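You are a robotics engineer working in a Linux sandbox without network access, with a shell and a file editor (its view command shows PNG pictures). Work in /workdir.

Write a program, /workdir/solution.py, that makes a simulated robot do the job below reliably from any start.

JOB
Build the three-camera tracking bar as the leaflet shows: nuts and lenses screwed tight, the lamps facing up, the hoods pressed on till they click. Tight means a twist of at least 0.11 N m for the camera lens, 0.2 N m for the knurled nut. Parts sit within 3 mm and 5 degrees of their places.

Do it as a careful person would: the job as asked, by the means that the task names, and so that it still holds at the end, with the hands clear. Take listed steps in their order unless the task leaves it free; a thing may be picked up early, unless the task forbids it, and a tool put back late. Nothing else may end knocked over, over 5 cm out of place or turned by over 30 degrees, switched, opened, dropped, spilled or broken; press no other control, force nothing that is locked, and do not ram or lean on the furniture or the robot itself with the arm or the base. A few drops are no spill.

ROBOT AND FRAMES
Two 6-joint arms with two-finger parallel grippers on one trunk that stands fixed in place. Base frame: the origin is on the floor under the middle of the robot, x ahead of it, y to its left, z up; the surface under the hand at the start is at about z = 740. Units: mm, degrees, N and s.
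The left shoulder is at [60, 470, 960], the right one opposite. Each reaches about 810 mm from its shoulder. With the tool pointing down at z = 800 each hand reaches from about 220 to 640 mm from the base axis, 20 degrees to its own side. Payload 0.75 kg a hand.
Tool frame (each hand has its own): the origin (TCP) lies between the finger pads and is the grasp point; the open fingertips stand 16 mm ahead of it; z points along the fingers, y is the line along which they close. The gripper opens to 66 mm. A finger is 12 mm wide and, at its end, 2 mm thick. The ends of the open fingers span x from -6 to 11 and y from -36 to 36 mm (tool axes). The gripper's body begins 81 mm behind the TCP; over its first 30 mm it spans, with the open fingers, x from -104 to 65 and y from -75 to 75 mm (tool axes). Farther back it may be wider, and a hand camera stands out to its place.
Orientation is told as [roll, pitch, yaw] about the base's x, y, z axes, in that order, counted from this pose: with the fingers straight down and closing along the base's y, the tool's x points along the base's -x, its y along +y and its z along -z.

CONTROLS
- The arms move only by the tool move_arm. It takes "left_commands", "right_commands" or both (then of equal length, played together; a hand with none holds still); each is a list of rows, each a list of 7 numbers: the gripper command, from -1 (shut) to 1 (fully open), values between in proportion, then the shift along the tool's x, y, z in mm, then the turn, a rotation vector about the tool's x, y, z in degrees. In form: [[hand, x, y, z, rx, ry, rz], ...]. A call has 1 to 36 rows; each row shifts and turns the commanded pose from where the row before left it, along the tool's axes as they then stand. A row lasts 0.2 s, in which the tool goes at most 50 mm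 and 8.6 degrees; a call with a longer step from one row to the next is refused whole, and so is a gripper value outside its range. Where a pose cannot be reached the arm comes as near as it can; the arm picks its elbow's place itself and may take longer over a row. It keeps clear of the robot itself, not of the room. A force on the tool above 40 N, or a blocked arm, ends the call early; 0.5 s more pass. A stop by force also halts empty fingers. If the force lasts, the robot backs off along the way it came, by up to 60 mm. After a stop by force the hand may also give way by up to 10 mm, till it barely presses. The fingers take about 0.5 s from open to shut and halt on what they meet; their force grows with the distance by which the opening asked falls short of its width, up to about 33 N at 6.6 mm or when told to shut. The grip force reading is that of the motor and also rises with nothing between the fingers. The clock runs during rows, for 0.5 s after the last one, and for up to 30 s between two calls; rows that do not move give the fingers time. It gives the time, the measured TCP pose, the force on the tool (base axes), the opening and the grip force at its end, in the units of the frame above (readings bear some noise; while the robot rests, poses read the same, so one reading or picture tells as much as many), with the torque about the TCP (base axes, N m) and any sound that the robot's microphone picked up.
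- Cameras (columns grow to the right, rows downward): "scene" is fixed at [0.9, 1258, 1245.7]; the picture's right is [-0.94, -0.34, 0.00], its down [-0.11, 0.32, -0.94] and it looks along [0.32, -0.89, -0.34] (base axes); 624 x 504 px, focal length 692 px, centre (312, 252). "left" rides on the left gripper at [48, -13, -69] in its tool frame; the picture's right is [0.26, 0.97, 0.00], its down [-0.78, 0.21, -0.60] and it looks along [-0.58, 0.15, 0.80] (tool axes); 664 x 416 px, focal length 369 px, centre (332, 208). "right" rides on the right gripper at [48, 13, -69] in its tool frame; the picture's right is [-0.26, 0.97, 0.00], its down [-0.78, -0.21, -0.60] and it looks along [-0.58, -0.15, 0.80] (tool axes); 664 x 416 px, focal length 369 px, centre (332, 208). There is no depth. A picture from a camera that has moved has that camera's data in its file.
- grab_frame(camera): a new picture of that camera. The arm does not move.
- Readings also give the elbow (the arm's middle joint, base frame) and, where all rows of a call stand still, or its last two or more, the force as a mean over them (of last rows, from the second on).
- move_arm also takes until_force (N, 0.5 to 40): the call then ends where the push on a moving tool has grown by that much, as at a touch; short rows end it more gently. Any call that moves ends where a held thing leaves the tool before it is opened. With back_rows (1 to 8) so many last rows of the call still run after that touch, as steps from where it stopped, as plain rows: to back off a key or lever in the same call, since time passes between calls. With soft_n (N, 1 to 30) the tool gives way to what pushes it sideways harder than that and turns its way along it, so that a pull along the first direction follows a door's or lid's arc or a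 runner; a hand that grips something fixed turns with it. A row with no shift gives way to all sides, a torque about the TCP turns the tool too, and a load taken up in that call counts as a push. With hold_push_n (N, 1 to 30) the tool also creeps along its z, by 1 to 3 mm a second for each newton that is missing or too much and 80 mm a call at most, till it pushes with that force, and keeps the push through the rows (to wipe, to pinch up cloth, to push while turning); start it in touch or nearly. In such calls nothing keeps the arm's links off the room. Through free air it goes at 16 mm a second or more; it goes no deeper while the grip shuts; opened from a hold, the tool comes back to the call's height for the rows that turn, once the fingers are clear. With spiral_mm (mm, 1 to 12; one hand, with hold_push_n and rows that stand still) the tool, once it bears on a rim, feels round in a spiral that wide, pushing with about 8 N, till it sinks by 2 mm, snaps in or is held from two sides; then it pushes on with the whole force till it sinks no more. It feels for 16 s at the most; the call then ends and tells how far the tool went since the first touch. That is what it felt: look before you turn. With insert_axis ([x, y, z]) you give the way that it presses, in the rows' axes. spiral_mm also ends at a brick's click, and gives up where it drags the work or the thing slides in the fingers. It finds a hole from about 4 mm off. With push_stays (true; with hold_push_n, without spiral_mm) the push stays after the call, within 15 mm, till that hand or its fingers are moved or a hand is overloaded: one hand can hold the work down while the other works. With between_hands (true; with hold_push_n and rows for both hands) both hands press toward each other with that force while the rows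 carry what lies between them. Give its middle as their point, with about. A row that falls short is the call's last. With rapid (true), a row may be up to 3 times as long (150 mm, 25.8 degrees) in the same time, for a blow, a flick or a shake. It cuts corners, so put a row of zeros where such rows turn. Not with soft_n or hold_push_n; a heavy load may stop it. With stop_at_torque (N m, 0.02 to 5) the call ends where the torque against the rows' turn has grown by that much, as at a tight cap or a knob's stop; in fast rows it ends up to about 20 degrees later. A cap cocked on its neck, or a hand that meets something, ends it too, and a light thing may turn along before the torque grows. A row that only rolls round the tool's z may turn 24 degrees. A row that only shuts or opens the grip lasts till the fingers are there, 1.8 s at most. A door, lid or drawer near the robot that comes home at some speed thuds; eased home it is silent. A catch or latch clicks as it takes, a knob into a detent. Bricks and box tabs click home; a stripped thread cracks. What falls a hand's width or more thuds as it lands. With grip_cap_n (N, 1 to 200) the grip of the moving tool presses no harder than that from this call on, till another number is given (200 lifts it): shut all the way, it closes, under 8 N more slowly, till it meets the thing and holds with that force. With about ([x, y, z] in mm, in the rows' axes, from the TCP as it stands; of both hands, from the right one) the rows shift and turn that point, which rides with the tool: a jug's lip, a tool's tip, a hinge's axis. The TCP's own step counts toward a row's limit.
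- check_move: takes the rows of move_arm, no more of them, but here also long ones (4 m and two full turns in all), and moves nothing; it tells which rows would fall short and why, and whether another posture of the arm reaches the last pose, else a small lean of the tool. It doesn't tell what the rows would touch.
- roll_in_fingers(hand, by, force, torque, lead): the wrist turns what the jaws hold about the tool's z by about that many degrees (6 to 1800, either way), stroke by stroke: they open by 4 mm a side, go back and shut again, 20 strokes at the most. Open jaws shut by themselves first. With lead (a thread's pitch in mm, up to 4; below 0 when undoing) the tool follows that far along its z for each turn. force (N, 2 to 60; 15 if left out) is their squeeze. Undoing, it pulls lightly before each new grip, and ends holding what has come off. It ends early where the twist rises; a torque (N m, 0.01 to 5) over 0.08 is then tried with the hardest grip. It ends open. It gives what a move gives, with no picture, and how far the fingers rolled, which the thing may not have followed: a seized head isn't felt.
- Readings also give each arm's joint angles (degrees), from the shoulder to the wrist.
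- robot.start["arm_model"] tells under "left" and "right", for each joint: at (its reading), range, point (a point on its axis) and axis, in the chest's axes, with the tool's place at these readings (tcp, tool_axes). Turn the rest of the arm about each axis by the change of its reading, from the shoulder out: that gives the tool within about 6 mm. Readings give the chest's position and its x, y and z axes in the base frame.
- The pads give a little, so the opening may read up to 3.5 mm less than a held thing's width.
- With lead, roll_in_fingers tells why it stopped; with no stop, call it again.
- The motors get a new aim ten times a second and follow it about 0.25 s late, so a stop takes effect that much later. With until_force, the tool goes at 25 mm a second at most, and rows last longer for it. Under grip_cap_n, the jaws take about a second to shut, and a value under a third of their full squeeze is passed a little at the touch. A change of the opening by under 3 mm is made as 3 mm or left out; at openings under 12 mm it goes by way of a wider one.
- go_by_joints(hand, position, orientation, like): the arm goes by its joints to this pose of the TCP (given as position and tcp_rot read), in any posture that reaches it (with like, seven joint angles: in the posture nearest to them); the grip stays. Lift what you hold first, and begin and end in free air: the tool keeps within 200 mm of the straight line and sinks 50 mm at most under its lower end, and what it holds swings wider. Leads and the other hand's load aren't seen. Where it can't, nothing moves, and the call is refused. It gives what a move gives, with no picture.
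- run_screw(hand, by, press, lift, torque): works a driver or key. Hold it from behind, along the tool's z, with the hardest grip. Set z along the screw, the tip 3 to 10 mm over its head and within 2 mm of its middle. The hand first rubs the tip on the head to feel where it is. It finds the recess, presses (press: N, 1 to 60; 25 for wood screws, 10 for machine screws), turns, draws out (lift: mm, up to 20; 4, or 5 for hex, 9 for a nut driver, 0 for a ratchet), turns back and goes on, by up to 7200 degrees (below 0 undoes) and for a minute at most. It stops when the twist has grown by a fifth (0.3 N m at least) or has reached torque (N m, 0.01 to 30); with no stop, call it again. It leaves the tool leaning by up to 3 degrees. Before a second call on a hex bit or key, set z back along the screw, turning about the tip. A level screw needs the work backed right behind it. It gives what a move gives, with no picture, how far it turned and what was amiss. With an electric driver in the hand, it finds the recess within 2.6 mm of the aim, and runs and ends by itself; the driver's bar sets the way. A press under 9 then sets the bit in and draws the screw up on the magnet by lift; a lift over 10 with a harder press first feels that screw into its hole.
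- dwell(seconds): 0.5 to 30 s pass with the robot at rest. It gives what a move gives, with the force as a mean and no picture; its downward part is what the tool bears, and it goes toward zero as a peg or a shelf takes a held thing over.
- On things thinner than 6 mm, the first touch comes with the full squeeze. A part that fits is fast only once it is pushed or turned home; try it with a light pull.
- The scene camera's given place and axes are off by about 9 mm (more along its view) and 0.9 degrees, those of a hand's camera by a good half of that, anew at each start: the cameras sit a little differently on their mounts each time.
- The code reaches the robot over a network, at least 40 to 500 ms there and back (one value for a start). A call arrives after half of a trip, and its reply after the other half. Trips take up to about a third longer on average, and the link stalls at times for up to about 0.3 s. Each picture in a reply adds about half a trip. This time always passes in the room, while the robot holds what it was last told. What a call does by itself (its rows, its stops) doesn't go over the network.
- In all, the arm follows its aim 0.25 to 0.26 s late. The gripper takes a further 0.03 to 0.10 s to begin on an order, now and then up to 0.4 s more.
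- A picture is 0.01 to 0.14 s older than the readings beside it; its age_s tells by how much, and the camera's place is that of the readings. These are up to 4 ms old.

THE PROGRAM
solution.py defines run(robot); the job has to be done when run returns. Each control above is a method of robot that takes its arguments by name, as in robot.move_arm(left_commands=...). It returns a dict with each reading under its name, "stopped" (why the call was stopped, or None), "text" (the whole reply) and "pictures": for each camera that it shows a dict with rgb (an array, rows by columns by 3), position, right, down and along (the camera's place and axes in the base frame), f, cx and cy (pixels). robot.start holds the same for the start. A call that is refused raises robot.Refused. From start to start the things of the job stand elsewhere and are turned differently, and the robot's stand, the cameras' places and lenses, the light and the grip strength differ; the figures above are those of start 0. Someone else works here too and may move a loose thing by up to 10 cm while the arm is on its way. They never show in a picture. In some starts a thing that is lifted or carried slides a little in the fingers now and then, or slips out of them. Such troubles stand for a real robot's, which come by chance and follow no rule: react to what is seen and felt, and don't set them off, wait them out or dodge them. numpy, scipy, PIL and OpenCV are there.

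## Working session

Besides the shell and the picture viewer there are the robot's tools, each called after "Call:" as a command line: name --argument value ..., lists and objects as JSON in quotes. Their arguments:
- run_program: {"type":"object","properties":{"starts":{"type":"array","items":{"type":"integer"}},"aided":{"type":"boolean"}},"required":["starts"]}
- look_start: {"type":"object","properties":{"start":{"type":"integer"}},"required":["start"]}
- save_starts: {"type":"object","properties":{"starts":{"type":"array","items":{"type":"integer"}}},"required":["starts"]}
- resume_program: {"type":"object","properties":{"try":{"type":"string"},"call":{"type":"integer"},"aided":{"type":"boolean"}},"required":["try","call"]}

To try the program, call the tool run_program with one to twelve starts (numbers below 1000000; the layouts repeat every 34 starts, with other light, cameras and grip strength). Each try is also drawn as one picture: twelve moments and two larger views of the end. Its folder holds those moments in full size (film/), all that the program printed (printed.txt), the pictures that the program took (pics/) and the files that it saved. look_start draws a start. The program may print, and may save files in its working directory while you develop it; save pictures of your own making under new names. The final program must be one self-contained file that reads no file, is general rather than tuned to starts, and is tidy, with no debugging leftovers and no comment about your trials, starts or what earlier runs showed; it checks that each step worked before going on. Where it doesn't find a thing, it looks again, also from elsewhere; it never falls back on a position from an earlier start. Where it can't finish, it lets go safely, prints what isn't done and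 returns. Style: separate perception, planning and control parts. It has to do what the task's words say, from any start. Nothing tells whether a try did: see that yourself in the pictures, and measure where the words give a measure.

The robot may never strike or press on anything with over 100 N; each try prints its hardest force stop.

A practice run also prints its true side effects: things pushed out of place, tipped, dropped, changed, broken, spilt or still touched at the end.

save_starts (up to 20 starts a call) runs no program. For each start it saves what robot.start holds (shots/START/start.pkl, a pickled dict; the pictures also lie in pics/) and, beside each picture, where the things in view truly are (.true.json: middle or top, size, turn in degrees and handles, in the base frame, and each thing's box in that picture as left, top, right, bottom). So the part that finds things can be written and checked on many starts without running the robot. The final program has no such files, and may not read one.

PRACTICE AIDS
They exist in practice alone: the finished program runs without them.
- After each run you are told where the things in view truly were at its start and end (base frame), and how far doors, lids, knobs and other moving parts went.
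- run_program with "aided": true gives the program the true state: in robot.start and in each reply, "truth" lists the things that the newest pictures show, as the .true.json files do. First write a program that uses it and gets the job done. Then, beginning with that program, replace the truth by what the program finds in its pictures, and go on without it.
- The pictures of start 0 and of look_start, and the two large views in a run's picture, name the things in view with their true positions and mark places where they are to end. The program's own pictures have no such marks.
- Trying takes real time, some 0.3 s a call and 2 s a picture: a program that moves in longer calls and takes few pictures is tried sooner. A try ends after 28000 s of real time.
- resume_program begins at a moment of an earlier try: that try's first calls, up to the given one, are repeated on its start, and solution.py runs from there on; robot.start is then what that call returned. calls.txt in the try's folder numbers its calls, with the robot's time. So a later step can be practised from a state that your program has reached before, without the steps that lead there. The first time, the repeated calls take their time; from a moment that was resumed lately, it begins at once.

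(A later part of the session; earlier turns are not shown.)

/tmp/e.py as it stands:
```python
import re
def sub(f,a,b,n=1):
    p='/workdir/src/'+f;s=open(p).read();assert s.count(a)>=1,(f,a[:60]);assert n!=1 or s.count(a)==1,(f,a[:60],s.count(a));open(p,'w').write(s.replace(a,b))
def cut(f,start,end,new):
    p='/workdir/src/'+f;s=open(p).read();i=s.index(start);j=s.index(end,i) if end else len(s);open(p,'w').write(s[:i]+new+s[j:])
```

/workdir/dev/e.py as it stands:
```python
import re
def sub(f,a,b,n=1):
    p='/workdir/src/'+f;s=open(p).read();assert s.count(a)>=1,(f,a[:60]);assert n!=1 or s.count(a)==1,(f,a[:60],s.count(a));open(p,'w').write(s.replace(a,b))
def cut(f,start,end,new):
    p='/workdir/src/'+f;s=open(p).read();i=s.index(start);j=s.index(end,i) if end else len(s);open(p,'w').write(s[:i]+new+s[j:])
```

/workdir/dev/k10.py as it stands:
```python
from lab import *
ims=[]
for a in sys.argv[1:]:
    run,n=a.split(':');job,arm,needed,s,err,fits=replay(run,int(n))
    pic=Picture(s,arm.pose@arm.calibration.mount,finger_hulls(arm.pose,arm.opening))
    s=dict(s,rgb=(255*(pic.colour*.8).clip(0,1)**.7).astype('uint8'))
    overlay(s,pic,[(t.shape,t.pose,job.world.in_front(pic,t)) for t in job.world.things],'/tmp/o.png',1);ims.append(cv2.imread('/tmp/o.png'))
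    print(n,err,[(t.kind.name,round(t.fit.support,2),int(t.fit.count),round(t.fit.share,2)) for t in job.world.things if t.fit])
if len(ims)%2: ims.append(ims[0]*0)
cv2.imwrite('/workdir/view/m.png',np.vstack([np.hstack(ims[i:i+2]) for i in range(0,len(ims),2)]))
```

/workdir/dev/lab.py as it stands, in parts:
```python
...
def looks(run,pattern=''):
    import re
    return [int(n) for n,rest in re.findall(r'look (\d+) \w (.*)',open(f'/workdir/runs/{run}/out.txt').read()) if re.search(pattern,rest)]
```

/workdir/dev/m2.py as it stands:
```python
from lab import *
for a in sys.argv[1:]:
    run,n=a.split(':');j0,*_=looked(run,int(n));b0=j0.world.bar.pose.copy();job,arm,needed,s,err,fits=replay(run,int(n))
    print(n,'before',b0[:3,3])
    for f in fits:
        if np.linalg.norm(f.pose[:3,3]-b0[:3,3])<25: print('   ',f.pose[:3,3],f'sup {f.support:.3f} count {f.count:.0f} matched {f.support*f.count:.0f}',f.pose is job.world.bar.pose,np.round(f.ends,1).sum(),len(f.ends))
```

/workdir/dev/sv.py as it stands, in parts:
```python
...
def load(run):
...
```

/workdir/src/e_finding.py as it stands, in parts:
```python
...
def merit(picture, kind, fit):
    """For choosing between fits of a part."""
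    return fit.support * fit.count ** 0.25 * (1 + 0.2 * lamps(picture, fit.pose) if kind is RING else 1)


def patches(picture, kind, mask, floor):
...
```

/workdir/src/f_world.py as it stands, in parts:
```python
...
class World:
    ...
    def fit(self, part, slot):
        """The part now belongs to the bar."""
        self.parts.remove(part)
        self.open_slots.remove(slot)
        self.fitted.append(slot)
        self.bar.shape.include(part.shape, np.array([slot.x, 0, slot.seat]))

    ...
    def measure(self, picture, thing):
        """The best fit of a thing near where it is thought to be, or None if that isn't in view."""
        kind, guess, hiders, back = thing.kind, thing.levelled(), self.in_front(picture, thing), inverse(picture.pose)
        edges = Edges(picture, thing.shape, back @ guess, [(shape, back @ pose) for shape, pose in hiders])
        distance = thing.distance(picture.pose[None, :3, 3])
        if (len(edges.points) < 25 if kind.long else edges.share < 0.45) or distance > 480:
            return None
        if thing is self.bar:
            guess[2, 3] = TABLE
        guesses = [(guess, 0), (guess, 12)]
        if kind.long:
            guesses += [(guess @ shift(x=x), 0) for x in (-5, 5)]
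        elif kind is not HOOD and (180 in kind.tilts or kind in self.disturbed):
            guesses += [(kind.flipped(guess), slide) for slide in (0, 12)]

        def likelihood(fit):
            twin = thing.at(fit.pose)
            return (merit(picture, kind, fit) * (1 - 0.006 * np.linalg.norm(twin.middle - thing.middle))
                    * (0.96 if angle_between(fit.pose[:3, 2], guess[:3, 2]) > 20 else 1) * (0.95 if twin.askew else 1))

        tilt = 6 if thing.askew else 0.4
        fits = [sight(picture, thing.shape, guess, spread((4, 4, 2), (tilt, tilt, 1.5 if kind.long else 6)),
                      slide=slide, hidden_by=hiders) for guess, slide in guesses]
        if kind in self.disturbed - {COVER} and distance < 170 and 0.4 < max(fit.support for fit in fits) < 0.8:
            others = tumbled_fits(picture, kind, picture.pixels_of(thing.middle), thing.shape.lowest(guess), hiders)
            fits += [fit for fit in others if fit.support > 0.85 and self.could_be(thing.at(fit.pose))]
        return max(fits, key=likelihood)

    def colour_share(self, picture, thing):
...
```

```bash
cd /workdir/dev && cat > m5.py <<'E'
import pickle,numpy as np
rows=pickle.load(open('/tmp/h1.pkl','rb'))+pickle.load(open('/tmp/h2.pkl','rb'))
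def test(name,key,show=False):
    E=[];bad=[]
    for run,n,kind,hyp in rows:
        h=max(hyp,key=key);E.append(h['e'][:2])
        if abs(h['e'][:2]).max()>2.2: bad.append((run[-2:],n,kind[-4:],h['e'][:2].round(1).tolist(),round(min(abs(x['e'][:2]).max() for x in hyp),1),round(h['support'],2),round(h['lengthwise'])))
    E=np.array(E);print(name,'rms',np.sqrt((E**2).mean(0)).round(2),'>1.6:',(abs(E)>1.6).sum(0),'>2.2:',(abs(E)>2.2).sum(0),'>3:',(abs(E)>3).sum(0))
    if show: [print('   ',b) for b in bad]
test('old',lambda h:h['chosen'])
test('best',lambda h:-abs(h['e'][:2]).max())
for c,p in((30,.25),(30,.5),(10,.5),(60,.5),(30,1),(10,.15)):
    test((c,p),lambda h:h['support']*(h['lengthwise']+c)**p*(1-.006*h['moved']))
test('x',lambda h:h['support']*(h['lengthwise']+30)**.5*(1-.006*h['moved']),True)
E
python m5.py
```

```text
old rms [0.83 1.12] >1.6: [11 64] >2.2: [ 9 30] >3: [8 9]
best rms [0.6  1.12] >1.6: [ 9 61] >2.2: [ 2 28] >3: [ 0 10]
(30, 0.25) rms [0.74 1.12] >1.6: [ 9 64] >2.2: [ 7 30] >3: [5 9]
(30, 0.5) rms [0.7  1.12] >1.6: [ 7 64] >2.2: [ 5 30] >3: [3 9]
(10, 0.5) rms [0.69 1.12] >1.6: [ 7 64] >2.2: [ 5 30] >3: [3 9]
(60, 0.5) rms [0.72 1.12] >1.6: [ 8 64] >2.2: [ 6 30] >3: [4 9]
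(30, 1) rms [0.67 1.12] >1.6: [ 7 65] >2.2: [ 4 30] >3: [2 9]
(10, 0.15) rms [0.74 1.12] >1.6: [ 9 64] >2.2: [ 7 30] >3: [5 9]
x rms [0.7  1.12] >1.6: [ 7 64] >2.2: [ 5 30] >3: [3 9]
    ('67', 299, 'nut', [-4.1, -0.5], np.float64(0.6), 0.94, 90)
    ('67', 316, 'nut', [-4.1, -1.3], np.float64(1.8), 0.95, 106)
    ('67', 412, 'nut', [-6.3, 0.4], np.float64(5.8), 0.79, 83)
    ('72', 84, 'mera', [-0.2, -2.4], np.float64(2.4), 0.9, 193)
    ('72', 94, 'mera', [-0.4, -3.2], np.float64(3.2), 0.91, 138)
    ('72', 159, 'mera', [-0.5, 2.5], np.float64(2.5), 0.88, 182)
    ('72', 169, 'mera', [-0.4, 2.2], np.float64(2.2), 0.85, 105)
    ('72', 745, 'lens', [0.4, 2.7], np.float64(2.6), 0.9, 215)
    ('72', 834, 'lens', [0.4, 3.4], np.float64(3.4), 0.84, 75)
    ('72', 868, 'ring', [-0.0, 2.9], np.float64(2.8), 0.97, 297)
    ('72', 882, 'ring', [0.2, 3.2], np.float64(3.2), 0.93, 342)
    ('72', 1022, 'hood', [0.5, 2.5], np.float64(2.3), 0.97, 170)
    ('72', 1032, 'hood', [0.6, 2.8], np.float64(2.8), 0.91, 247)
    ('72', 1044, 'hood', [0.2, 3.1], np.float64(3.1), 0.92, 309)
    ('72', 1058, 'hood', [0.2, 3.4], np.float64(3.3), 0.95, 257)
    ('76', 786, 'lens', [-2.2, -0.3], np.float64(2.2), 0.99, 76)
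    ('77', 372, 'nut', [2.4, -0.1], np.float64(0.6), 1.0, 9)
    ('78', 61, 'mera', [0.4, 2.2], np.float64(1.9), 0.88, 163)
    ('78', 129, 'mera', [-0.7, -2.8], np.float64(2.8), 0.92, 205)
    ('78', 141, 'mera', [-0.9, -2.9], np.float64(2.9), 0.94, 107)
    ('78', 525, 'lens', [-0.2, 2.9], np.float64(2.9), 0.97, 223)
    ('78', 536, 'lens', [0.2, 2.3], np.float64(2.3), 1.0, 159)
    ('78', 542, 'lens', [0.2, 2.9], np.float64(2.8), 0.9, 86)
    ('78', 928, 'ring', [0.4, 3.1], np.float64(3.1), 0.98, 254)
    ('78', 939, 'ring', [-0.1, 2.7], np.float64(2.7), 0.94, 312)
    ('78', 1022, 'hood', [0.5, -2.4], np.float64(2.4), 0.92, 355)
    ('78', 1055, 'hood', [-0.4, 2.9], np.float64(2.9), 0.97, 287)
    ('78', 1065, 'hood', [-0.1, 3.9], np.float64(3.9), 0.91, 323)
    ('78', 1080, 'hood', [-0.4, 4.0], np.float64(3.7), 0.87, 207)
    ('80', 165, 'mera', [0.2, -2.2], np.float64(2.2), 0.88, 160)
    ('80', 836, 'lens', [0.3, -2.3], np.float64(2.3), 0.97, 221)
    ('80', 1064, 'hood', [-0.6, -2.6], np.float64(1.6), 0.89, 316)
    ('39', 119, 'mera', [0.1, -2.3], np.float64(2.2), 0.81, 127)
    ('39', 1269, 'hood', [1.4, -5.1], np.float64(4.9), 0.96, 40)
    ('39', 1334, 'hood', [-0.0, -2.5], np.float64(1.3), 0.98, 154)
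```

```bash
cd /workdir/dev && python - <<'E'
import pickle,numpy as np
rows=pickle.load(open('/tmp/h1.pkl','rb'))+pickle.load(open('/tmp/h2.pkl','rb'))
for run,n,k,hyp in rows:
    if (run[-2:],n) in(('67',299),('67',316),('67',412),('77',372),('76',786)):
        print(run,n);[print('   ',h['e'].round(1),round(h['support'],2),round(h['count']),round(h['lengthwise']),round(h['moved'],1)) for h in hyp]
E
python k10.py 035_start67:299 035_start67:412 035_start77:372 035_start76:786
```

```text
035_start67 299
    [-4.8 -0.3  1.1] 0.93 140 79 0.4
    [-4.1 -0.5  1. ] 0.94 142 90 0.6
    [-0.  -0.6  1.1] 0.84 148 123 4.5
    [-9.8 -0.9  0.6] 0.82 126 41 5.3
035_start67 316
    [-4.1 -1.3  0.7] 0.95 149 106 0.4
    [-3.9 -1.3  0.7] 0.93 148 101 0.6
    [ 0.5 -1.8  0.5] 0.86 152 137 4.9
    [-9.9 -1.7  0.3] 0.78 128 50 5.5
035_start67 412
    [-6.   5.5  2.9] 0.54 126 90 1.3
    [-6.3  0.4  3.8] 0.79 136 83 5.1
    [-1.8  5.8  1.4] 0.53 112 97 5.1
    [-10.6   7.1   2.6] 0.45 137 76 4.4
035_start76 786
    [-2.2 -0.3 -0. ] 0.99 121 76 2.8
    [-2.3 -0.4  0.2] 0.99 121 75 2.7
    [-2.3 -0.4  0.1] 0.99 121 75 2.8
    [-8.4 -0.3 -0.1] 0.83 86 23 5.4
035_start77 372
    [-0.6 -0.1  1.3] 1.0 50 6 0.6
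    [-0.6 -0.1  1.3] 1.0 50 6 0.6
    [ 2.4 -0.1  1.3] 1.0 52 9 2.5
    [-5.  -0.1  1.4] 1.0 52 2 4.9
299 None [('chassis', 0.94, 142, np.float64(0.21)), ('nut', 1.0, 60, np.float64(0.65))]
412 None [('chassis', 0.79, 135, np.float64(0.2)), ('nut', 0.92, 59, np.float64(0.63))]
372 None [('chassis', 1.0, 50, np.float64(0.06)), ('nut', 0.97, 59, np.float64(0.66))]
786 None [('chassis', 0.99, 121, np.float64(0.13)), ('lens', 0.86, 85, np.float64(0.57)), ('lens', 0.98, 138, np.float64(0.95))]
```

View /workdir/view/m.png

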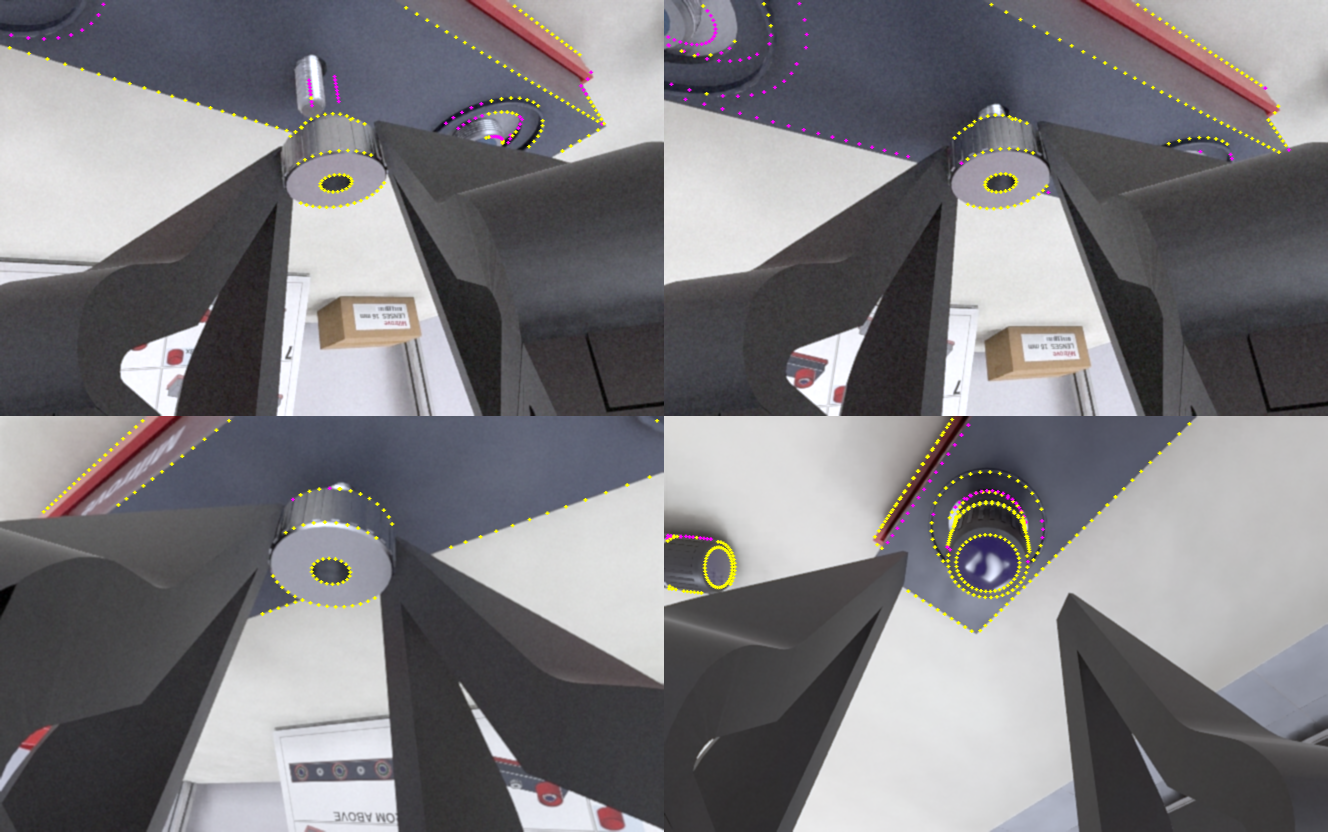

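```bash
cd /workdir/dev && python - <<'E'
from e import *
sub('f_world.py','''        tilt = 6 if thing.askew else 0.4
''','''        tilt = 6 if thing.askew else 0.8 if kind.long else 0.4
''')
sub('f_world.py','''        return max(fits, key=likelihood)
''','''        best = max(fit.support for fit in fits)
        return max((fit for fit in fits if fit.support > best - 0.16), key=likelihood)
''')
sub('e_finding.py','''    """For choosing between fits of a part."""
''','''    """For choosing between fits of a part."""
    if kind.long:
        return fit.support * max(30, 10 + fit.lengthwise)
''')
E
cp /tmp/h1.pkl /tmp/h1a.pkl; cp /tmp/h2.pkl /tmp/h2a.pkl
(timeout 570 python m4.py /tmp/h1.pkl 2 035_start{67,69,70,71,72,76} & timeout 570 python m4.py /tmp/h2.pkl 2 035_start{77,78,80,81,60} 034_start39; wait)
python - <<'E'
import pickle,numpy as np
for s in('a',''):
    rows=pickle.load(open(f'/tmp/h1{s}.pkl','rb'))+pickle.load(open(f'/tmp/h2{s}.pkl','rb'))
    H=[max((h for h in hyp if h['support']>max(x['support'] for x in hyp)-.16),key=lambda h:h['support']*max(30,10+h['lengthwise'])*(1-.006*h['moved'])) for *_,hyp in rows]
    E=np.array([h['e'] for h in H]);S=np.array([h['support'] for h in H])
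    print(s,len(E),'mean',E.mean(0).round(2),'sd',E.std(0).round(2),(abs(E-E.mean(0))>2.2).sum(0),(abs(E-E.mean(0))>3).sum(0),'support',np.percentile(S,[1,5,50]).round(2))
    print([(r[0][-2:],r[1],h['e'].round(1).tolist()) for r,h in zip(rows,H) if abs(h['e'][0])>1.8 or abs(h['e'][2]-E[:,2].mean())>2.4])
E
```

```text
228
231
a 459 mean [-0.02 -0.05  0.21] sd [0.64 1.12 2.05] [ 2 30 17] [1 9 4] support [0.8  0.83 0.95]
[('67', 173, [1.9, 0.2, 1.3]), ('67', 275, [-0.3, 0.4, 2.7]), ('67', 412, [-6.3, 0.4, 3.8]), ('70', 456, [0.9, 1.1, 2.8]), ('70', 1094, [0.9, 1.1, 5.2]), ('76', 184, [0.2, -0.3, -2.9]), ('76', 212, [0.1, 0.0, -2.2]), ('76', 786, [-2.2, -0.3, -0.0]), ('76', 991, [-0.2, 0.4, 2.7]), ('60', 794, [-0.1, -1.8, -2.2]), ('39', 1269, [1.4, -5.1, 38.7])]
 459 mean [-0.02 -0.13  0.16] sd [0.64 1.21 2.11] [ 1 36 29] [ 1 14  5] support [0.79 0.83 0.95]
[('67', 275, [-0.6, 0.9, 3.2]), ('67', 353, [-0.5, 1.1, 2.6]), ('67', 412, [-5.3, -0.2, 3.5]), ('70', 320, [0.6, -0.1, 2.6]), ('70', 456, [0.9, 1.2, 2.7]), ('70', 986, [0.6, 1.2, -3.1]), ('70', 1094, [0.9, 0.9, 5.1]), ('70', 1215, [1.5, 0.2, 2.8]), ('76', 184, [0.2, -0.3, -2.7]), ('76', 653, [-0.0, -1.3, 2.8]), ('76', 786, [-1.8, -0.4, -1.1]), ('76', 991, [-0.2, 0.4, 2.7]), ('77', 856, [0.9, -1.0, -2.3]), ('77', 1072, [2.1, -1.4, -1.6]), ('78', 191, [-0.3, -0.7, -2.4]), ('80', 911, [0.0, -0.9, -2.5]), ('60', 794, [-0.2, -1.8, -2.7]), ('39', 348, [0.7, 0.6, 2.9]), ('39', 667, [0.4, -3.0, -2.4]), ('39', 834, [1.6, 0.8, -2.3]), ('39', 1153, [-1.9, 0.2, 0.1]), ('39', 1269, [1.4, -5.0, 38.8])]
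```

```bash
cd /workdir && grep -n "SETBACK\|MOVE left lens\|MOVE right lens\|FASTEN\|lens.*|T.*754" runs/035_start60/out.txt | awk '/MOVE (left|right) lens/{f=1} f' | cut -c1-200 | head -70
```

```text
295:  MOVE left lens [365.6 107.4 755.6] lean 10 twist 0 yaw -46 -> down [362.  -20.  753.6] yaw -40
296:    look 529 l lens s0.97 [365.7 106.5 754.6] y-44.9 t90.1 |T [369.0, 105.0, 754.0] y-45.0 t90
297:  SETBACK <run_path>.Setback: the lens lies otherwise than planned for
299:  MOVE left lens [365.7 106.5 754.6] lean 20 twist 0 yaw -45 -> down [362.  -40.  753.6] yaw 0
300:    look 531 l lens s0.91 [366.5 106.8 754.4] y-44.7 t90.0 |T [369.0, 105.0, 754.0] y-45.0 t90
305:  SETBACK <run_path>.Setback: stopped in row 6 (left hand): the held thing left the tool; the commanded pose is now the measured one
315:    + new lens s0.00 [ 476.  -442.1  758.9] y-54.1 t161.5 |T [389.0, 224.0, 754.0] y96.0 t90
328:    - gone lens(stale) s0.00 [ 476.  -442.1  758.9] y-54.1 t161.5 |T [389.0, 224.0, 754.0] y96.0 t90
358:    - gone lens(stale) s0.00 [386.2 224.6 755.1] y96.1 t90.0 |T [389.0, 224.0, 754.0] y96.0 t90
359:    + new lens s0.00 [386.2 224.2 753.8] y-79.4 t90.0 |T [389.0, 224.0, 754.0] y96.0 t90
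368:    + new lens s0.00 [774.  602.6 753.6] y134.1 t90.0 |T [683.0, 349.0, 754.0] y169.0 t90
371:  MOVE left lens [386.2 224.2 753.8] lean -20 twist 0 yaw -79 -> down [362.  -20.  760.8] yaw -40
372:    look 605 l lens s0.99 [384.7 225.8 755.1] y96.3 t90.0 |T [389.0, 224.0, 754.0] y96.0 t90
373:  SETBACK <run_path>.Setback: the lens lies otherwise than planned for
375:  MOVE left lens [384.7 225.8 755.1] lean -30 twist 0 yaw -264 -> down [362.  -20.  759.6] yaw -40
376:    look 608 l lens(stale) s0.99 [384.7 225.8 755.1] y96.3 t90.0 |T [389.0, 224.0, 754.0] y96.0 t90
377:  SETBACK <run_path>.Setback: the lens is not seen where it should be
379:    + new lens s0.00 [384.6 222.7 752.2] y93.8 t97.3 |T [389.0, 224.0, 754.0] y96.0 t90
382:  MOVE left lens [384.6 222.7 752.2] lean -40 twist 0 yaw -266 -> down [362.  -20.  757.7] yaw -40
383:    look 612 l lens s0.72 [391.9 224.6 756.3] y95.6 t90.0 |T [389.0, 224.0, 754.0] y96.0 t90
391:  MOVE left lens [361.4 -18.8 758.2] lean 10 twist 0 yaw -45 -> ('slot', 160.0) [431.1 122.9 803.4] yaw 0
409:  FASTEN lens 160.0
438:  MOVE left lens [680.4 351.9 752.9] lean 30 twist 0 yaw -11 -> down [362.  -20.  753.6] yaw -60
439:    look 727 l lens s0.97 [680.  352.4 754.1] y169.7 t90.0 |T [683.0, 349.0, 754.0] y169.0 t90
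447:  MOVE right lens [366.4 -13.2 753.9] lean 20 twist 0 yaw -59 -> down [ 542.  -220.   753.6] yaw 40
448:    look 744 r lens s0.97 [366.  -13.  755.1] y120.5 t90.0 |T [368.0, -15.0, 754.0] y30.0 t90
456:  MOVE right lens [ 541.7 -218.7  753.8] lean -20 twist 0 yaw -139 -> down [ 542.  -220.   760.8] yaw 80
457:    look 760 r lens s0.91 [ 542.4 -217.7  755.3] y-139.1 t89.9 |T [543.0, -221.0, 754.0] y131.0 t90
465:  MOVE right lens [ 540.4 -231.7  758. ] lean 0 twist 0 yaw 30 -> ('slot', -160.0) [ 433.7 -194.4  801.4] yaw -0
483:  FASTEN lens -160.0
572:  MOVE left lens [768.1 602.3 763. ] lean 50 twist -15 yaw 28 -> drag [709.2 591.3 763. ] yaw 28
576:  SETBACK <run_path>.Setback: the fingers did not close on the lens as they should
578:  MOVE left lens [762.7 599.8 762.4] lean 40 twist -28 yaw 13 -> drag [703.7 588.9 762.4] yaw 13
581:  SETBACK <run_path>.Setback: the lens is not seen where it should be
608:  SETBACK <run_path>.Stuck: no part can be taken as the things lie
```

```bash
cd /workdir/dev && python - <<'E'
from e import *
sub('f_world.py','''0.8 if kind.long else 0.4
''','''0.4
''')
E
cd ..; sed -n 293,316p runs/035_start60/out.txt | cut -c1-220; sed -n 570,610p runs/035_start60/out.txt | grep -v '^==' | cut -c1-200; grep "^53[0-9]\|^54[0-2]" runs/035_start60/joints.txt | cut -c1-220
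```

```text
         rel [-79.    0.2  44.9] tilt 0.1 yaw 0.00 T [-80.   0.] 44.0
== call 526 t 1166 real 1828 step lens x3 missing []
  MOVE left lens [365.6 107.4 755.6] lean 10 twist 0 yaw -46 -> down [362.  -20.  753.6] yaw -40
    look 529 l lens s0.97 [365.7 106.5 754.6] y-44.9 t90.1 |T [369.0, 105.0, 754.0] y-45.0 t90
  SETBACK <run_path>.Setback: the lens lies otherwise than planned for
== call 529 t 1179 real 1840 step lens x3 missing []
  MOVE left lens [365.7 106.5 754.6] lean 20 twist 0 yaw -45 -> down [362.  -40.  753.6] yaw 0
    look 531 l lens s0.91 [366.5 106.8 754.4] y-44.7 t90.0 |T [369.0, 105.0, 754.0] y-45.0 t90
      settle 2 calls [ 0.2  0.6 -0.2]
      sink True [146.2  65.7  26.1] [145.6  65.8  25.1] [145.5  67.3  21.4] F [-3.   0.9  2. ]
    taken open 26.4 off [1.6 0.1 1.8] F [-0.1  2.   2.2]
      !! 539 ['heard: thud'] stopped in row 6 (left hand): the held thing left the tool; the commanded pose is now the measured o
  SETBACK <run_path>.Setback: stopped in row 6 (left hand): the held thing left the tool; the commanded pose is now the measured one
== call 539 t 1203 real 1864 step lens x3 missing ['lens']
      !! 540 ['heard: thud'] 
    look 541 l 
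== call 541 t 1207 real 1872 step lens x3 missing ['lens']
    look 543 l 
== call 543 t 1214 real 1881 step lens x3 missing ['lens']
    look 545 l 
== call 545 t 1221 real 1889 step lens x3 missing ['lens']
    - gone ring(stale) s0.00 [ 479.  -455.1  745.1] y177.5 t179.9 |T [479.0, -441.0, 745.0] y55.0 t0
    + new lens s0.00 [ 476.  -442.1  758.9] y-54.1 t161.5 |T [389.0, 224.0, 754.0] y96.0 t90
    look 548 r 
    look 918 l 
  MOVE left lens [768.1 602.3 763. ] lean 50 twist -15 yaw 28 -> drag [709.2 591.3 763. ] yaw 28
    look 920 l lens s0.75 [762.7 599.8 762.4] y40.8 t115.4 |T [435.0, 120.0, 798.0] y162.0 t0
      settle 4 calls [ 0.6 -0.1 -0.1]
      sink True [ 635.4 -327.3   31.3] F [ 9.4  1.1 -7.7]
  SETBACK <run_path>.Setback: the fingers did not close on the lens as they should
  MOVE left lens [762.7 599.8 762.4] lean 40 twist -28 yaw 13 -> drag [703.7 588.9 762.4] yaw 13
    - gone lens(stale) s0.75 [762.7 599.8 762.4] y40.8 t115.4 |T [435.0, 120.0, 798.0] y162.0 t0
    look 931 l lens(stale) s0.75 [762.7 599.8 762.4] y40.8 t115.4 |T [435.0, 120.0, 798.0] y162.0 t0
  SETBACK <run_path>.Setback: the lens is not seen where it should be
    + new lens s0.00 [781.4 597.6 763. ] y45.7 t134.9 |T [435.0, 120.0, 798.0] y162.0 t0
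    look 933 l 
    + new hood s0.00 [ 420.2 -513.3  757.8] y-3.3 t0.2 |T [423.0, -516.0, 758.0] y-169.0 t0
    + new hood s0.00 [ 582.5 -397.5  757.3] y-3.8 t0.1 |T [585.0, -401.0, 758.0] y-17.0 t0
    + new hood s0.00 [ 736.5 -385.4  757.3] y-3.9 t0.1 |T [740.0, -390.0, 758.0] y-113.0 t0
    + new ring s0.00 [ 449.7 -343.5  745. ] y0.5 t0.0 |T [453.0, -347.0, 745.0] y-66.0 t0
    + new ring s0.00 [ 476.4 -437.7  745.1] y-1.8 t0.0 |T [479.0, -441.0, 745.0] y55.0 t0
    + new ring s0.00 [ 662.2 -496.6  745. ] y-4.7 t0.0 |T [666.0, -501.0, 745.0] y-25.0 t0
    look 936 r 
    look 938 r 
    look 940 r 
    look 943 l 
    look 946 r 
    look 948 r 
    + new lens s0.00 [797.  608.5 758.2] y41.7 t87.7 |T [435.0, 120.0, 798.0] y162.0 t0
    look 951 l 
  SETBACK <run_path>.Stuck: no part can be taken as the things lie
END calls 952 t 2271 real 3345
530 l take.travel.go                   n14 q [ 51.39  24.74 110.98  -5.9   23.04   9.5 ] lead [ 0.27  0.66  0.38  0.7  -0.02 -0.54] p [355.9 117.2 806.7] F [ 0.6 -0.4  2.7] o 52.6
532 l make.make.take                   n12 q [ 51.23  32.28 107.13  -6.32  19.55  10.07] lead [-0.55  0.62 -0.07  0.38 -0.43 -0.43] p [366.5 105.  767.5] F [-3.9  5.1  3.2] o 42.5
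533 l make.take.settle                 n4 q [ 51.05  32.28 107.14  -6.09  19.21   9.78] lead [-0.14  0.61 -0.08 -0.98  0.62  0.94] p [368.  105.  767.7] F [-2.1  0.9  1.2] o 42.5
534 l make.take.settle                 n4 q [ 51.07  32.4  107.01  -6.39  20.05  10.16] lead [-0.16  0.49  0.04  0.53 -0.34 -0.66] p [367.  107.1 766.4] F [-5.5  2.6  2.7] o 42.5
535 l take.sink.ease_to                n3 q [ 51.06  32.56 107.02  -6.09  19.77   9.79] lead [ 0.01  0.83 -0.01  0.09 -0.13 -0.15] p [366.9 106.5 765.4] F [-1.6  2.3  2.2] o 42.5
536 l take.sink.ease_to                n3 q [ 51.06  33.03 106.98  -5.19  19.58   8.96] lead [-0.    0.62  0.17 -0.78  0.03  0.66] p [365.4 106.4 761.8] F [-3.   0.9  2. ] o 42.5
537 l make.take.close                  n5 q [ 51.04  33.09 106.97  -5.94  19.57   9.28] lead [ 0.02  0.56  0.17 -0.02  0.05  0.34] p [366.3 107.1 761.4] F [-0.1  2.   2.2] o 26.4
538 l make.make.glide                  n7 q [ 51.05  29.16 106.91  -4.74  23.52   8.03] lead [ 0.01 -0.84 -0.4  -0.22  0.3   0.16] p [365.8 106.8 789.7] F [-1.3  0.9 -6. ] o 26.4
539 l put_down.travel.go               n22 q [ 51.01  23.52 105.02  -3.64  31.04   6.77] lead [ 14.95  32.19 -48.45 -17.13  29.21  65.8 ] p [367.4 104.9 837.5] F [ 2.2 -1.4  1.3] o 0.0
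540 l view.travel.go                   n14 q [51.15 28.18 70.34  6.79 93.8  25.93] lead [ 0.31  0.28 -0.26  0.02 -0.08  0.05] p [322.5 109.7 961.4] F [-7.   9.3 -2. ] o 66.0
542 l view.travel.go                   n17 q [ 48.11   3.51 107.41   2.94  63.89 -37.93] lead [-0.31 -0.6   0.18 -0.03 -0.09 -0.34] p [303.7 186.6 952.1] F [ 5.1 -6.3 -0.1] o 66.0
```

View /workdir/runs/035_start60/film.png

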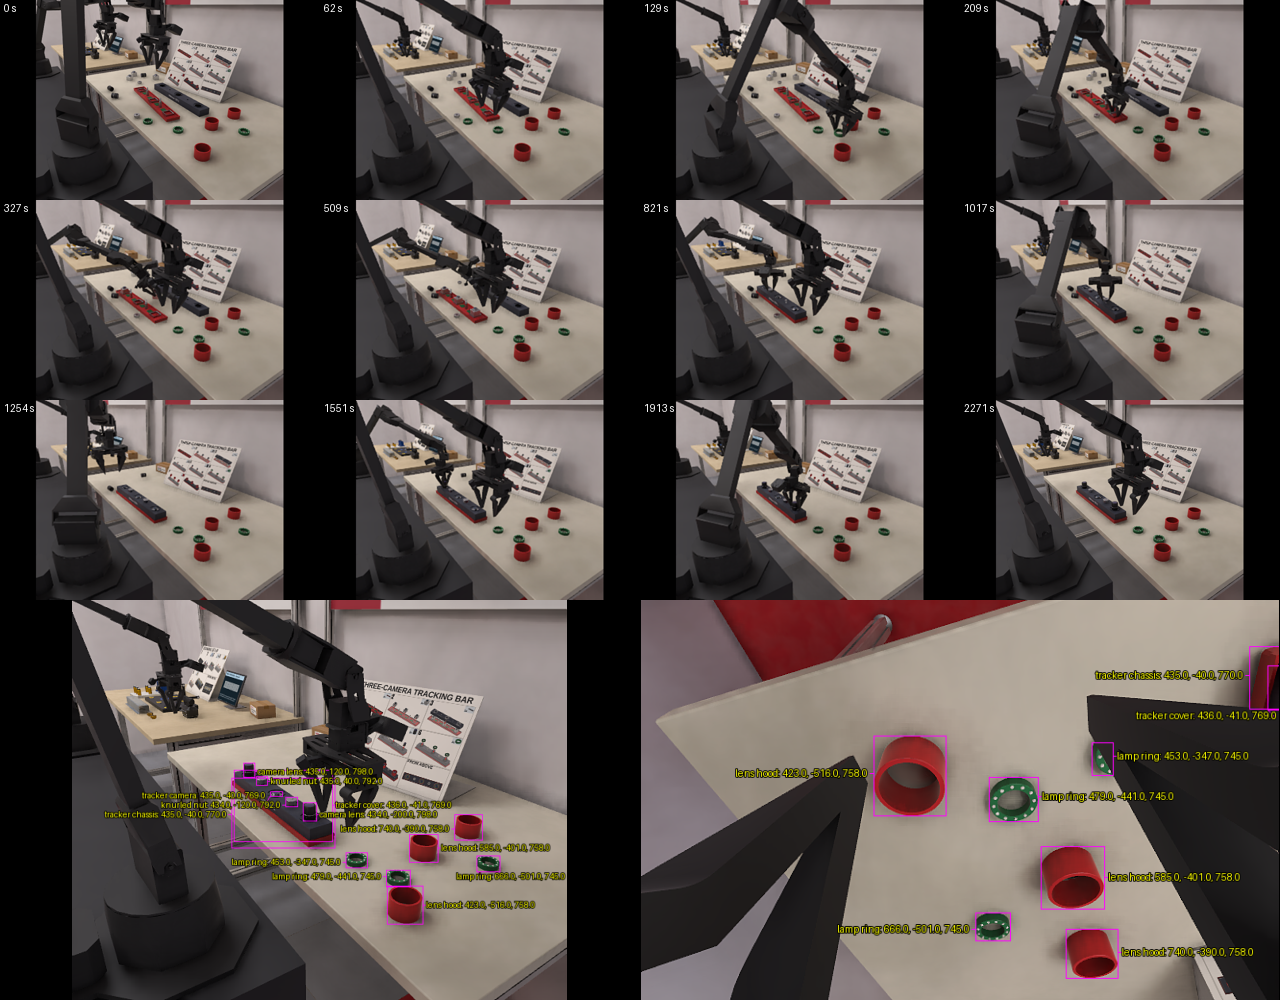

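```bash
cd /workdir/dev && python - <<'E'
from lab import *
for run in sorted(glob.glob('/workdir/runs/035_*')):
    run=run.split('/')[-1];seen={}
    for n in looks(run):
        s,T=pickle.load(open(f'/workdir/runs/{run}/looks/s{n}.pkl','rb'))
        for t in T:
            if t['name']=='lamp ring' and 787<t['centre'][2]<795: seen[round(t['centre'][1]/80)]=(n,t['centre'][2],t['tilt'],t['foot_top_z'])
    print(run,list(seen.values()))
E
cd ..; grep -B12 -A6 "passed its limit" runs/035_start81/out.txt | cut -c1-200 | head -30; grep -B8 -A6 "not seen on the bar" runs/035_start70/out.txt | cut -c1-200;  grep -B9 -A3 "does not rest" runs/035_start81/out.txt | cut -c1-200
```

```text
035_start60 []
035_start67 []
035_start69 [(1096, 789.0, 0, [784.0, 795.0]), (1096, 789.0, 0, [784.0, 795.0]), (1096, 789.0, 0, [784.0, 795.0])]
035_start70 [(1254, 791.0, 4, [783.0, 799.0]), (1254, 789.0, 0, [784.0, 795.0]), (1254, 789.0, 0, [784.0, 795.0])]
035_start71 [(1181, 789.0, 0, [784.0, 795.0]), (1181, 789.0, 0, [784.0, 795.0]), (994, 790.0, 96, [759.0, 820.0]), (1181, 789.0, 0, [784.0, 795.0])]
035_start72 [(1160, 789.0, 0, [784.0, 795.0]), (1160, 789.0, 0, [784.0, 795.0]), (1160, 789.0, 0, [784.0, 795.0])]
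035_start74 []
035_start76 [(1147, 789.0, 0, [784.0, 795.0]), (1147, 789.0, 0, [784.0, 795.0]), (1147, 789.0, 0, [784.0, 795.0])]
035_start77 [(1181, 789.0, 0, [784.0, 795.0]), (1181, 789.0, 0, [784.0, 795.0]), (1181, 789.0, 0, [784.0, 795.0])]
035_start78 [(1121, 789.0, 0, [784.0, 795.0]), (1121, 789.0, 0, [784.0, 795.0]), (1121, 789.0, 0, [784.0, 795.0])]
035_start80 [(1166, 789.0, 0, [784.0, 795.0]), (1166, 789.0, 0, [784.0, 795.0]), (1166, 789.0, 0, [784.0, 795.0])]
035_start81 [(1266, 789.0, 0, [784.0, 795.0]), (1266, 789.0, 0, [784.0, 795.0]), (1266, 789.0, 0, [784.0, 795.0])]
      settle 0 calls [-0.3 -0.  -0.4]
      sink True [344.5  -0.3  27.3] [344.1   1.6  22.3] F [-2.7 -0.2  3.4]
    taken open 26.7 off [0.2 1.6 3.6] F [ 1.4 -0.3  4.2]
    look 785 l lens s1.00 [425.6 381.4 788.6] y-59.9 t15.0 |T [427.0, 379.0, 789.0] y143.0 t16
      press 3 [335.3  15.5   5.3] -> [335.3  14.4   5.3] F [0.8 0.8 7.5]
    look 791 l 
== call 791 t 1507 real 2459 step lens x1 missing []
  MOVE left chassis [438.8  52.4 748.3] lean 0 twist 0.0 yaw -90 -> drag [437.   40.  748.3] yaw -90
    look 793 l chassis s0.96 [434.9  52.2 747.6] y89.6 t0.2 |T [437.0, 51.0, 770.0] y-90.0 t0
      settle 0 calls [ 0.5  0.2 -1.7]
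      sink True [186.7  -0.4  39.5] F [ 2.1 -0.1  2.6]
    taken open 57.8 off [0.3 0.1 2. ] F [ 4.4 -1.8  5.2]
      !! 798 [] stopped in row 5 (left hand): the force on the tool passed its limit at 40 N (the readings are from 
  SETBACK <run_path>.Setback: stopped in row 5 (left hand): the force on the tool passed its limit at 40 N (the readings are from after the stop); the commanded pose is now the measured one
== call 801 t 1529 real 2495 step lens x1 missing []
  MOVE left lens [424.9 391.1 757. ] lean 0 twist 0 yaw -15 -> ('slot', 0.0) [435.1  52.2 801.1] yaw -0
    look 803 l lens s0.81 [420.7 389.8 756.6] y-60.2 t0.3 |T [425.0, 389.0, 757.0] y139.0 t0
      settle 0 calls [-0.7 -0.3  0.6]
      sink True [336.3  13.8  32.5] F [0.7 0.6 2. ]
    taken open 26.5 off [ 0.8 -0.8 -0.1] F [-1.8  1.5  3.3]
      close [84.2 -3.8 66.5] -> [80.9  0.8 66.1] 25.4
      press 3 [80.9  0.8 66.1] -> [80.8  0.8 66.1] F [ 6.8 -7.8  7.9]
      stroke 160 stop False twist 0.11 [81.8 -1.9 64.5] F [-3.2  4.4  2.9] 25.1
      settle 2 calls [-0.1 -0.5 -1.2]
      close [82.6 -1.9 67. ] -> [79.8  0.1 67.3] 25.4
      press 3 [79.8  0.1 67.3] -> [79.7  0.1 67.2] F [-5.8  4.6  4.2]
      !! 485 [] stopped in row 13 (left hand): the torque grew by the amount asked; the commanded pose is now the me
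      stroke 33 stop True twist -0.25 [86.3  1.6 62.6] F [ 4.1 -4.9  1.2] 24.8
  SETBACK <run_path>.Setback: the nut is not seen on the bar
== call 499 t 1056 real 1783 step nut x1 missing []
  FASTEN nut 80.0
    look 501 l chassis s1.00 [428.  -38.7 746.6] y91.2 t0.9 |T [428.0, -41.0, 770.0] y-89.0 t0 ; nut s0.97 [426.   42.4 798.4] y20.7 t0.0 |T [427.0, 39.0, 797.0] y-97.0 t0
         rel [81.3 -0.4 51.2] tilt 0.9 yaw -0.00 T [80.  -0.6] 49.0
      settle 3 calls [-0.3  0.1 -0.4]
      settle 3 calls [-1.  -0.7 -0.4]
      press 4 [-0.6  0.2 44.9] -> [-0.6  0.4 44.8] F [-0.8  2.   3.8]
    look 916 l chassis s0.99 [431.5  42.7 746.7] y90.6 t0.5 |T [436.0, 42.0, 770.0] y-90.0 t0 ; lens s0.97 [430.6  41.7 800.9] y-44.0 t1.0 |T [436.0, 41.0, 802.0] y-78.0 t1
         rel [-0.6  1.1 44.7] tilt 0.7 yaw -0.00 T [-1.  0.] 44.0 held [ 4.3 -0.2 33. ] open 26.5
    look 920 l chassis s0.90 [430.9  43.  747.2] y90.2 t0.2 |T [436.0, 42.0, 770.0] y-90.0 t0 ; lens s0.76 [429.8  42.5 802.7] y-38.4 t0.1 |T [436.0, 42.0, 801.0] y-81.0 t0
         rel [-0.5  1.  46. ] tilt 0.3 yaw -0.00 T [0. 0.] 44.0
== call 920 t 1771 real 2840 step lens x1 missing []
  FASTEN lens 0.0
    look 922 l chassis s0.97 [431.6  37.3 748.7] y90.3 t0.4 |T [436.0, 42.0, 770.0] y-90.0 t0 ; lens s0.85 [431.2  44.6 802.2] y-43.8 t0.1 |T [436.0, 42.0, 801.0] y-81.0 t0
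         rel [ 7.5  0.1 44. ] tilt 0.5 yaw -0.00 T [0. 0.] 44.0
  SETBACK <run_path>.Setback: the lens does not rest in its place
== call 922 t 1776 real 2846 step lens x1 missing []
  MOVE left lens [431.2  44.6 802.2] lean 10 twist 0 yaw -45 -> ('slot', 0.0) [431.3  37.1 802.2] yaw 0
    look 924 l lens s0.92 [431.7  44.2 801.2] y-46.1 t0.3 |T [436.0, 42.0, 801.0] y-81.0 t0
```

```bash
cd /workdir && grep "^19[3-9]" runs/035_start74/joints.txt | cut -c1-230; for r in 034_start45 034_start34 034_start39 034_start48 035_start71 035_start77; do for n in $(grep -o "!! [0-9]* .*stopped.*left the tool" runs/$r/out.txt | cut -d' ' -f2); do echo $r; grep "^$((n-1)) \|^$n " runs/$r/joints.txt | sed 's/q \[.*\] p /p /' | cut -c1-150; done; done; grep "^79[4-9]" runs/035_start81/joints.txt | cut -c1-230; cd dev; python m2.py 035_start81:922
```

```text
193 l make.take.settle                 n4 q [ 34.08  61.72  49.17  28.22  54.9  -71.57] lead [-0.12  0.52 -0.1  -0.17  0.02 -0.04] p [541.3  60.5 772.2] F [-4.5  2.7  1.5] o 66.0
194 l make.take.close                  n5 q [ 34.05  61.73  49.14  28.33  54.9  -71.65] lead [-0.09  0.5  -0.06 -0.2   0.02  0.03] p [541.5  60.4 772.4] F [-7.7  5.9  3.3] o 57.8
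195 l make.make.glide                  n7 q [ 33.95  59.71  49.39  27.78  57.42 -70.48] lead [ 0.02 -1.61 -0.58 -0.5   0.07  0.76] p [538.7  62.3 790.9] F [11.2 -7.9 -9.8] o 57.5
196 r make.insert.go                   n18 q [52.82 16.54 99.83 -8.48 44.82 13.84] lead [ 0.03  1.19 -1.99  1.04  0.42 -0.64] p [ 363.3 -103.6  909.1] F [-3.6 -6.8  0.4] o 45.6
198 l make.insert.go                   n14 q [ 42.58  37.61  78.81  28.69  45.03 -66.32] lead [ 0.42 -0.22  1.2   0.31 -0.27 -0.85] p [438.2  39.8 857.9] F [-3.8  3.2 -0.6] o 0.0
199 l travel.park.go                   n21 q [  5.6  -11.24 128.74  -2.    60.36   4.57] lead [-0.11  0.11 -0.73 -1.27  1.13  0.75] p [327.7 447.5 928.4] F [ 7.4 -0.4 -1. ] o 0.0
034_start45
165 r make.insert.go                   n12 p [521.6 -39.3 859.2] F [4.3 4.2 1.2] o 0.0
034_start34
310 l make.make.glide                  n7 p [300.   32.4 784.4] F [ 5.  -8.2 -5.5] o 25.2
311 l make.insert.go                   n16 p [406.6 152.  829.5] F [ 2.1 -0.8 -0.5] o 0.0
034_start34
1049 r make.make.glide                  n7 p [263.   14.3 783.7] F [ 2.4  4.2 -5.3] o 25.2
1050 r put_down.travel.go               n29 p [263.1  15.2 810.8] F [2.8 6.3 0.9] o 0.0
034_start39
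416 l screw.press.ease_to              n5 p [439.6 118.7 803.9] F [ 0.7 -2.   6.9] o 25.6
417 l fasten.screw.roll_to             n21 p [425.7 123.6 801. ] F [-1.4  1.4  2.1] o 0.0
034_start39
619 l make.take.close                  n5 p [304.2 287.3 764.4] F [-2.5  2.1  4.5] o 26.6
620 l make.make.glide                  n7 p [306.4 286.5 796. ] F [1.4 0.2 0.7] o 0.0
034_start39
937 l screw.press.ease_to              n5 p [441.4  45.6 809.1] F [-0.4 -0.2  5.9] o 26.7
938 l fasten.screw.roll_to             n21 p [457.8  49.6 811.3] F [ 2.4  0.6 -1.6] o 0.0
034_start48
36 r make.take.close                  n5 p [479.8 -13.4 775.7] F [ 2.4  5.2 -1.3] o 33.0
37 r make.make.glide                  n7 p [481.  -12.7 806.8] F [4.6 5.7 0. ] o 0.0
035_start71
233 l make.make.glide                  n7 p [296.4 211.7 790.9] F [-0.2  1.3 -6.9] o 25.5
234 l make.insert.go                   n25 p [377.6  94.9 822.6] F [-0.9  1.2  0.8] o 0.0
035_start77
510 l make.make.glide                  n7 p [441.2 284.9 787.2] F [ 1.2 -1.  -5.4] o 26.4
511 l put_down.travel.go               n35 p [434.7 234.2 832.5] F [-4.5  2.1 -0.1] o 0.0
035_start77
711 r make.take.close                  n5 p [338.2 -98.8 772.9] F [ 2.5  4.  -1.4] o 26.4
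712 r make.make.glide                  n7 p [337.2 -99.9 803.3] F [0.1 1.  0.9] o 0.0
794 l make.make.take                   n12 q [ 31.45  33.76  97.39   0.18  47.9  -55.29] lead [ 0.33  0.17  0.79  0.26 -0.4  -0.1 ] p [436.7 238.9 779.5] F [ 2.1 -0.1  2.6] o 65.7
795 l make.take.close                  n5 q [ 31.47  33.74  97.51   0.18  47.81 -55.27] lead [ 0.31  0.19  0.25  0.08  0.06 -0.12] p [436.3 239.  779.2] F [ 4.4 -1.8  5.2] o 57.8
796 l drag.haul.glide                  n6 q [ 31.75  34.2   96.67  -0.58  48.96 -54.39] lead [ 1.32  1.07 -1.53  0.86 -0.01  0.86] p [436.5 238.7 779.1] F [-12.6  13.5  11.1] o 57.8
797 l drag.haul.ease_to                n5 q [ 32.    34.84  95.54  -1.16  50.52 -53.68] lead [ 2.2   1.31 -2.14  1.49 -0.7   1.23] p [436.7 238.3 778.7] F [-18.   19.6  14.9] o 57.8
798 l drag.haul.ease_to                n5 q [ 32.2   35.96  93.69  -1.41  52.95 -52.52] lead [ 3.09  1.04 -1.96  1.81 -2.29  1.1 ] p [436.9 237.4 777.6] F [ 3.5 -2.7  3.2] o 58.0
799 l recover.let_go.relax             n2 q [ 32.2   35.96  93.69  -1.41  52.95 -52.52] lead [-0.  0. -0.  0. -0. -0.] p [436.9 237.4 777.6] F [ 2.2 -2.   2.8] o 58.0
922 before [430.9  43.1 739.7]
    [432.   44.1 740. ] sup 0.904 count 127 matched 114 True 0.0 0
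    [432.   44.1 740. ] sup 0.904 count 127 matched 114 False 0.0 0
    [431.7  37.3 741.2] sup 0.967 count 139 matched 135 False 0.0 0
    [432.   48.2 739.8] sup 0.934 count 114 matched 106 False 0.0 0
```

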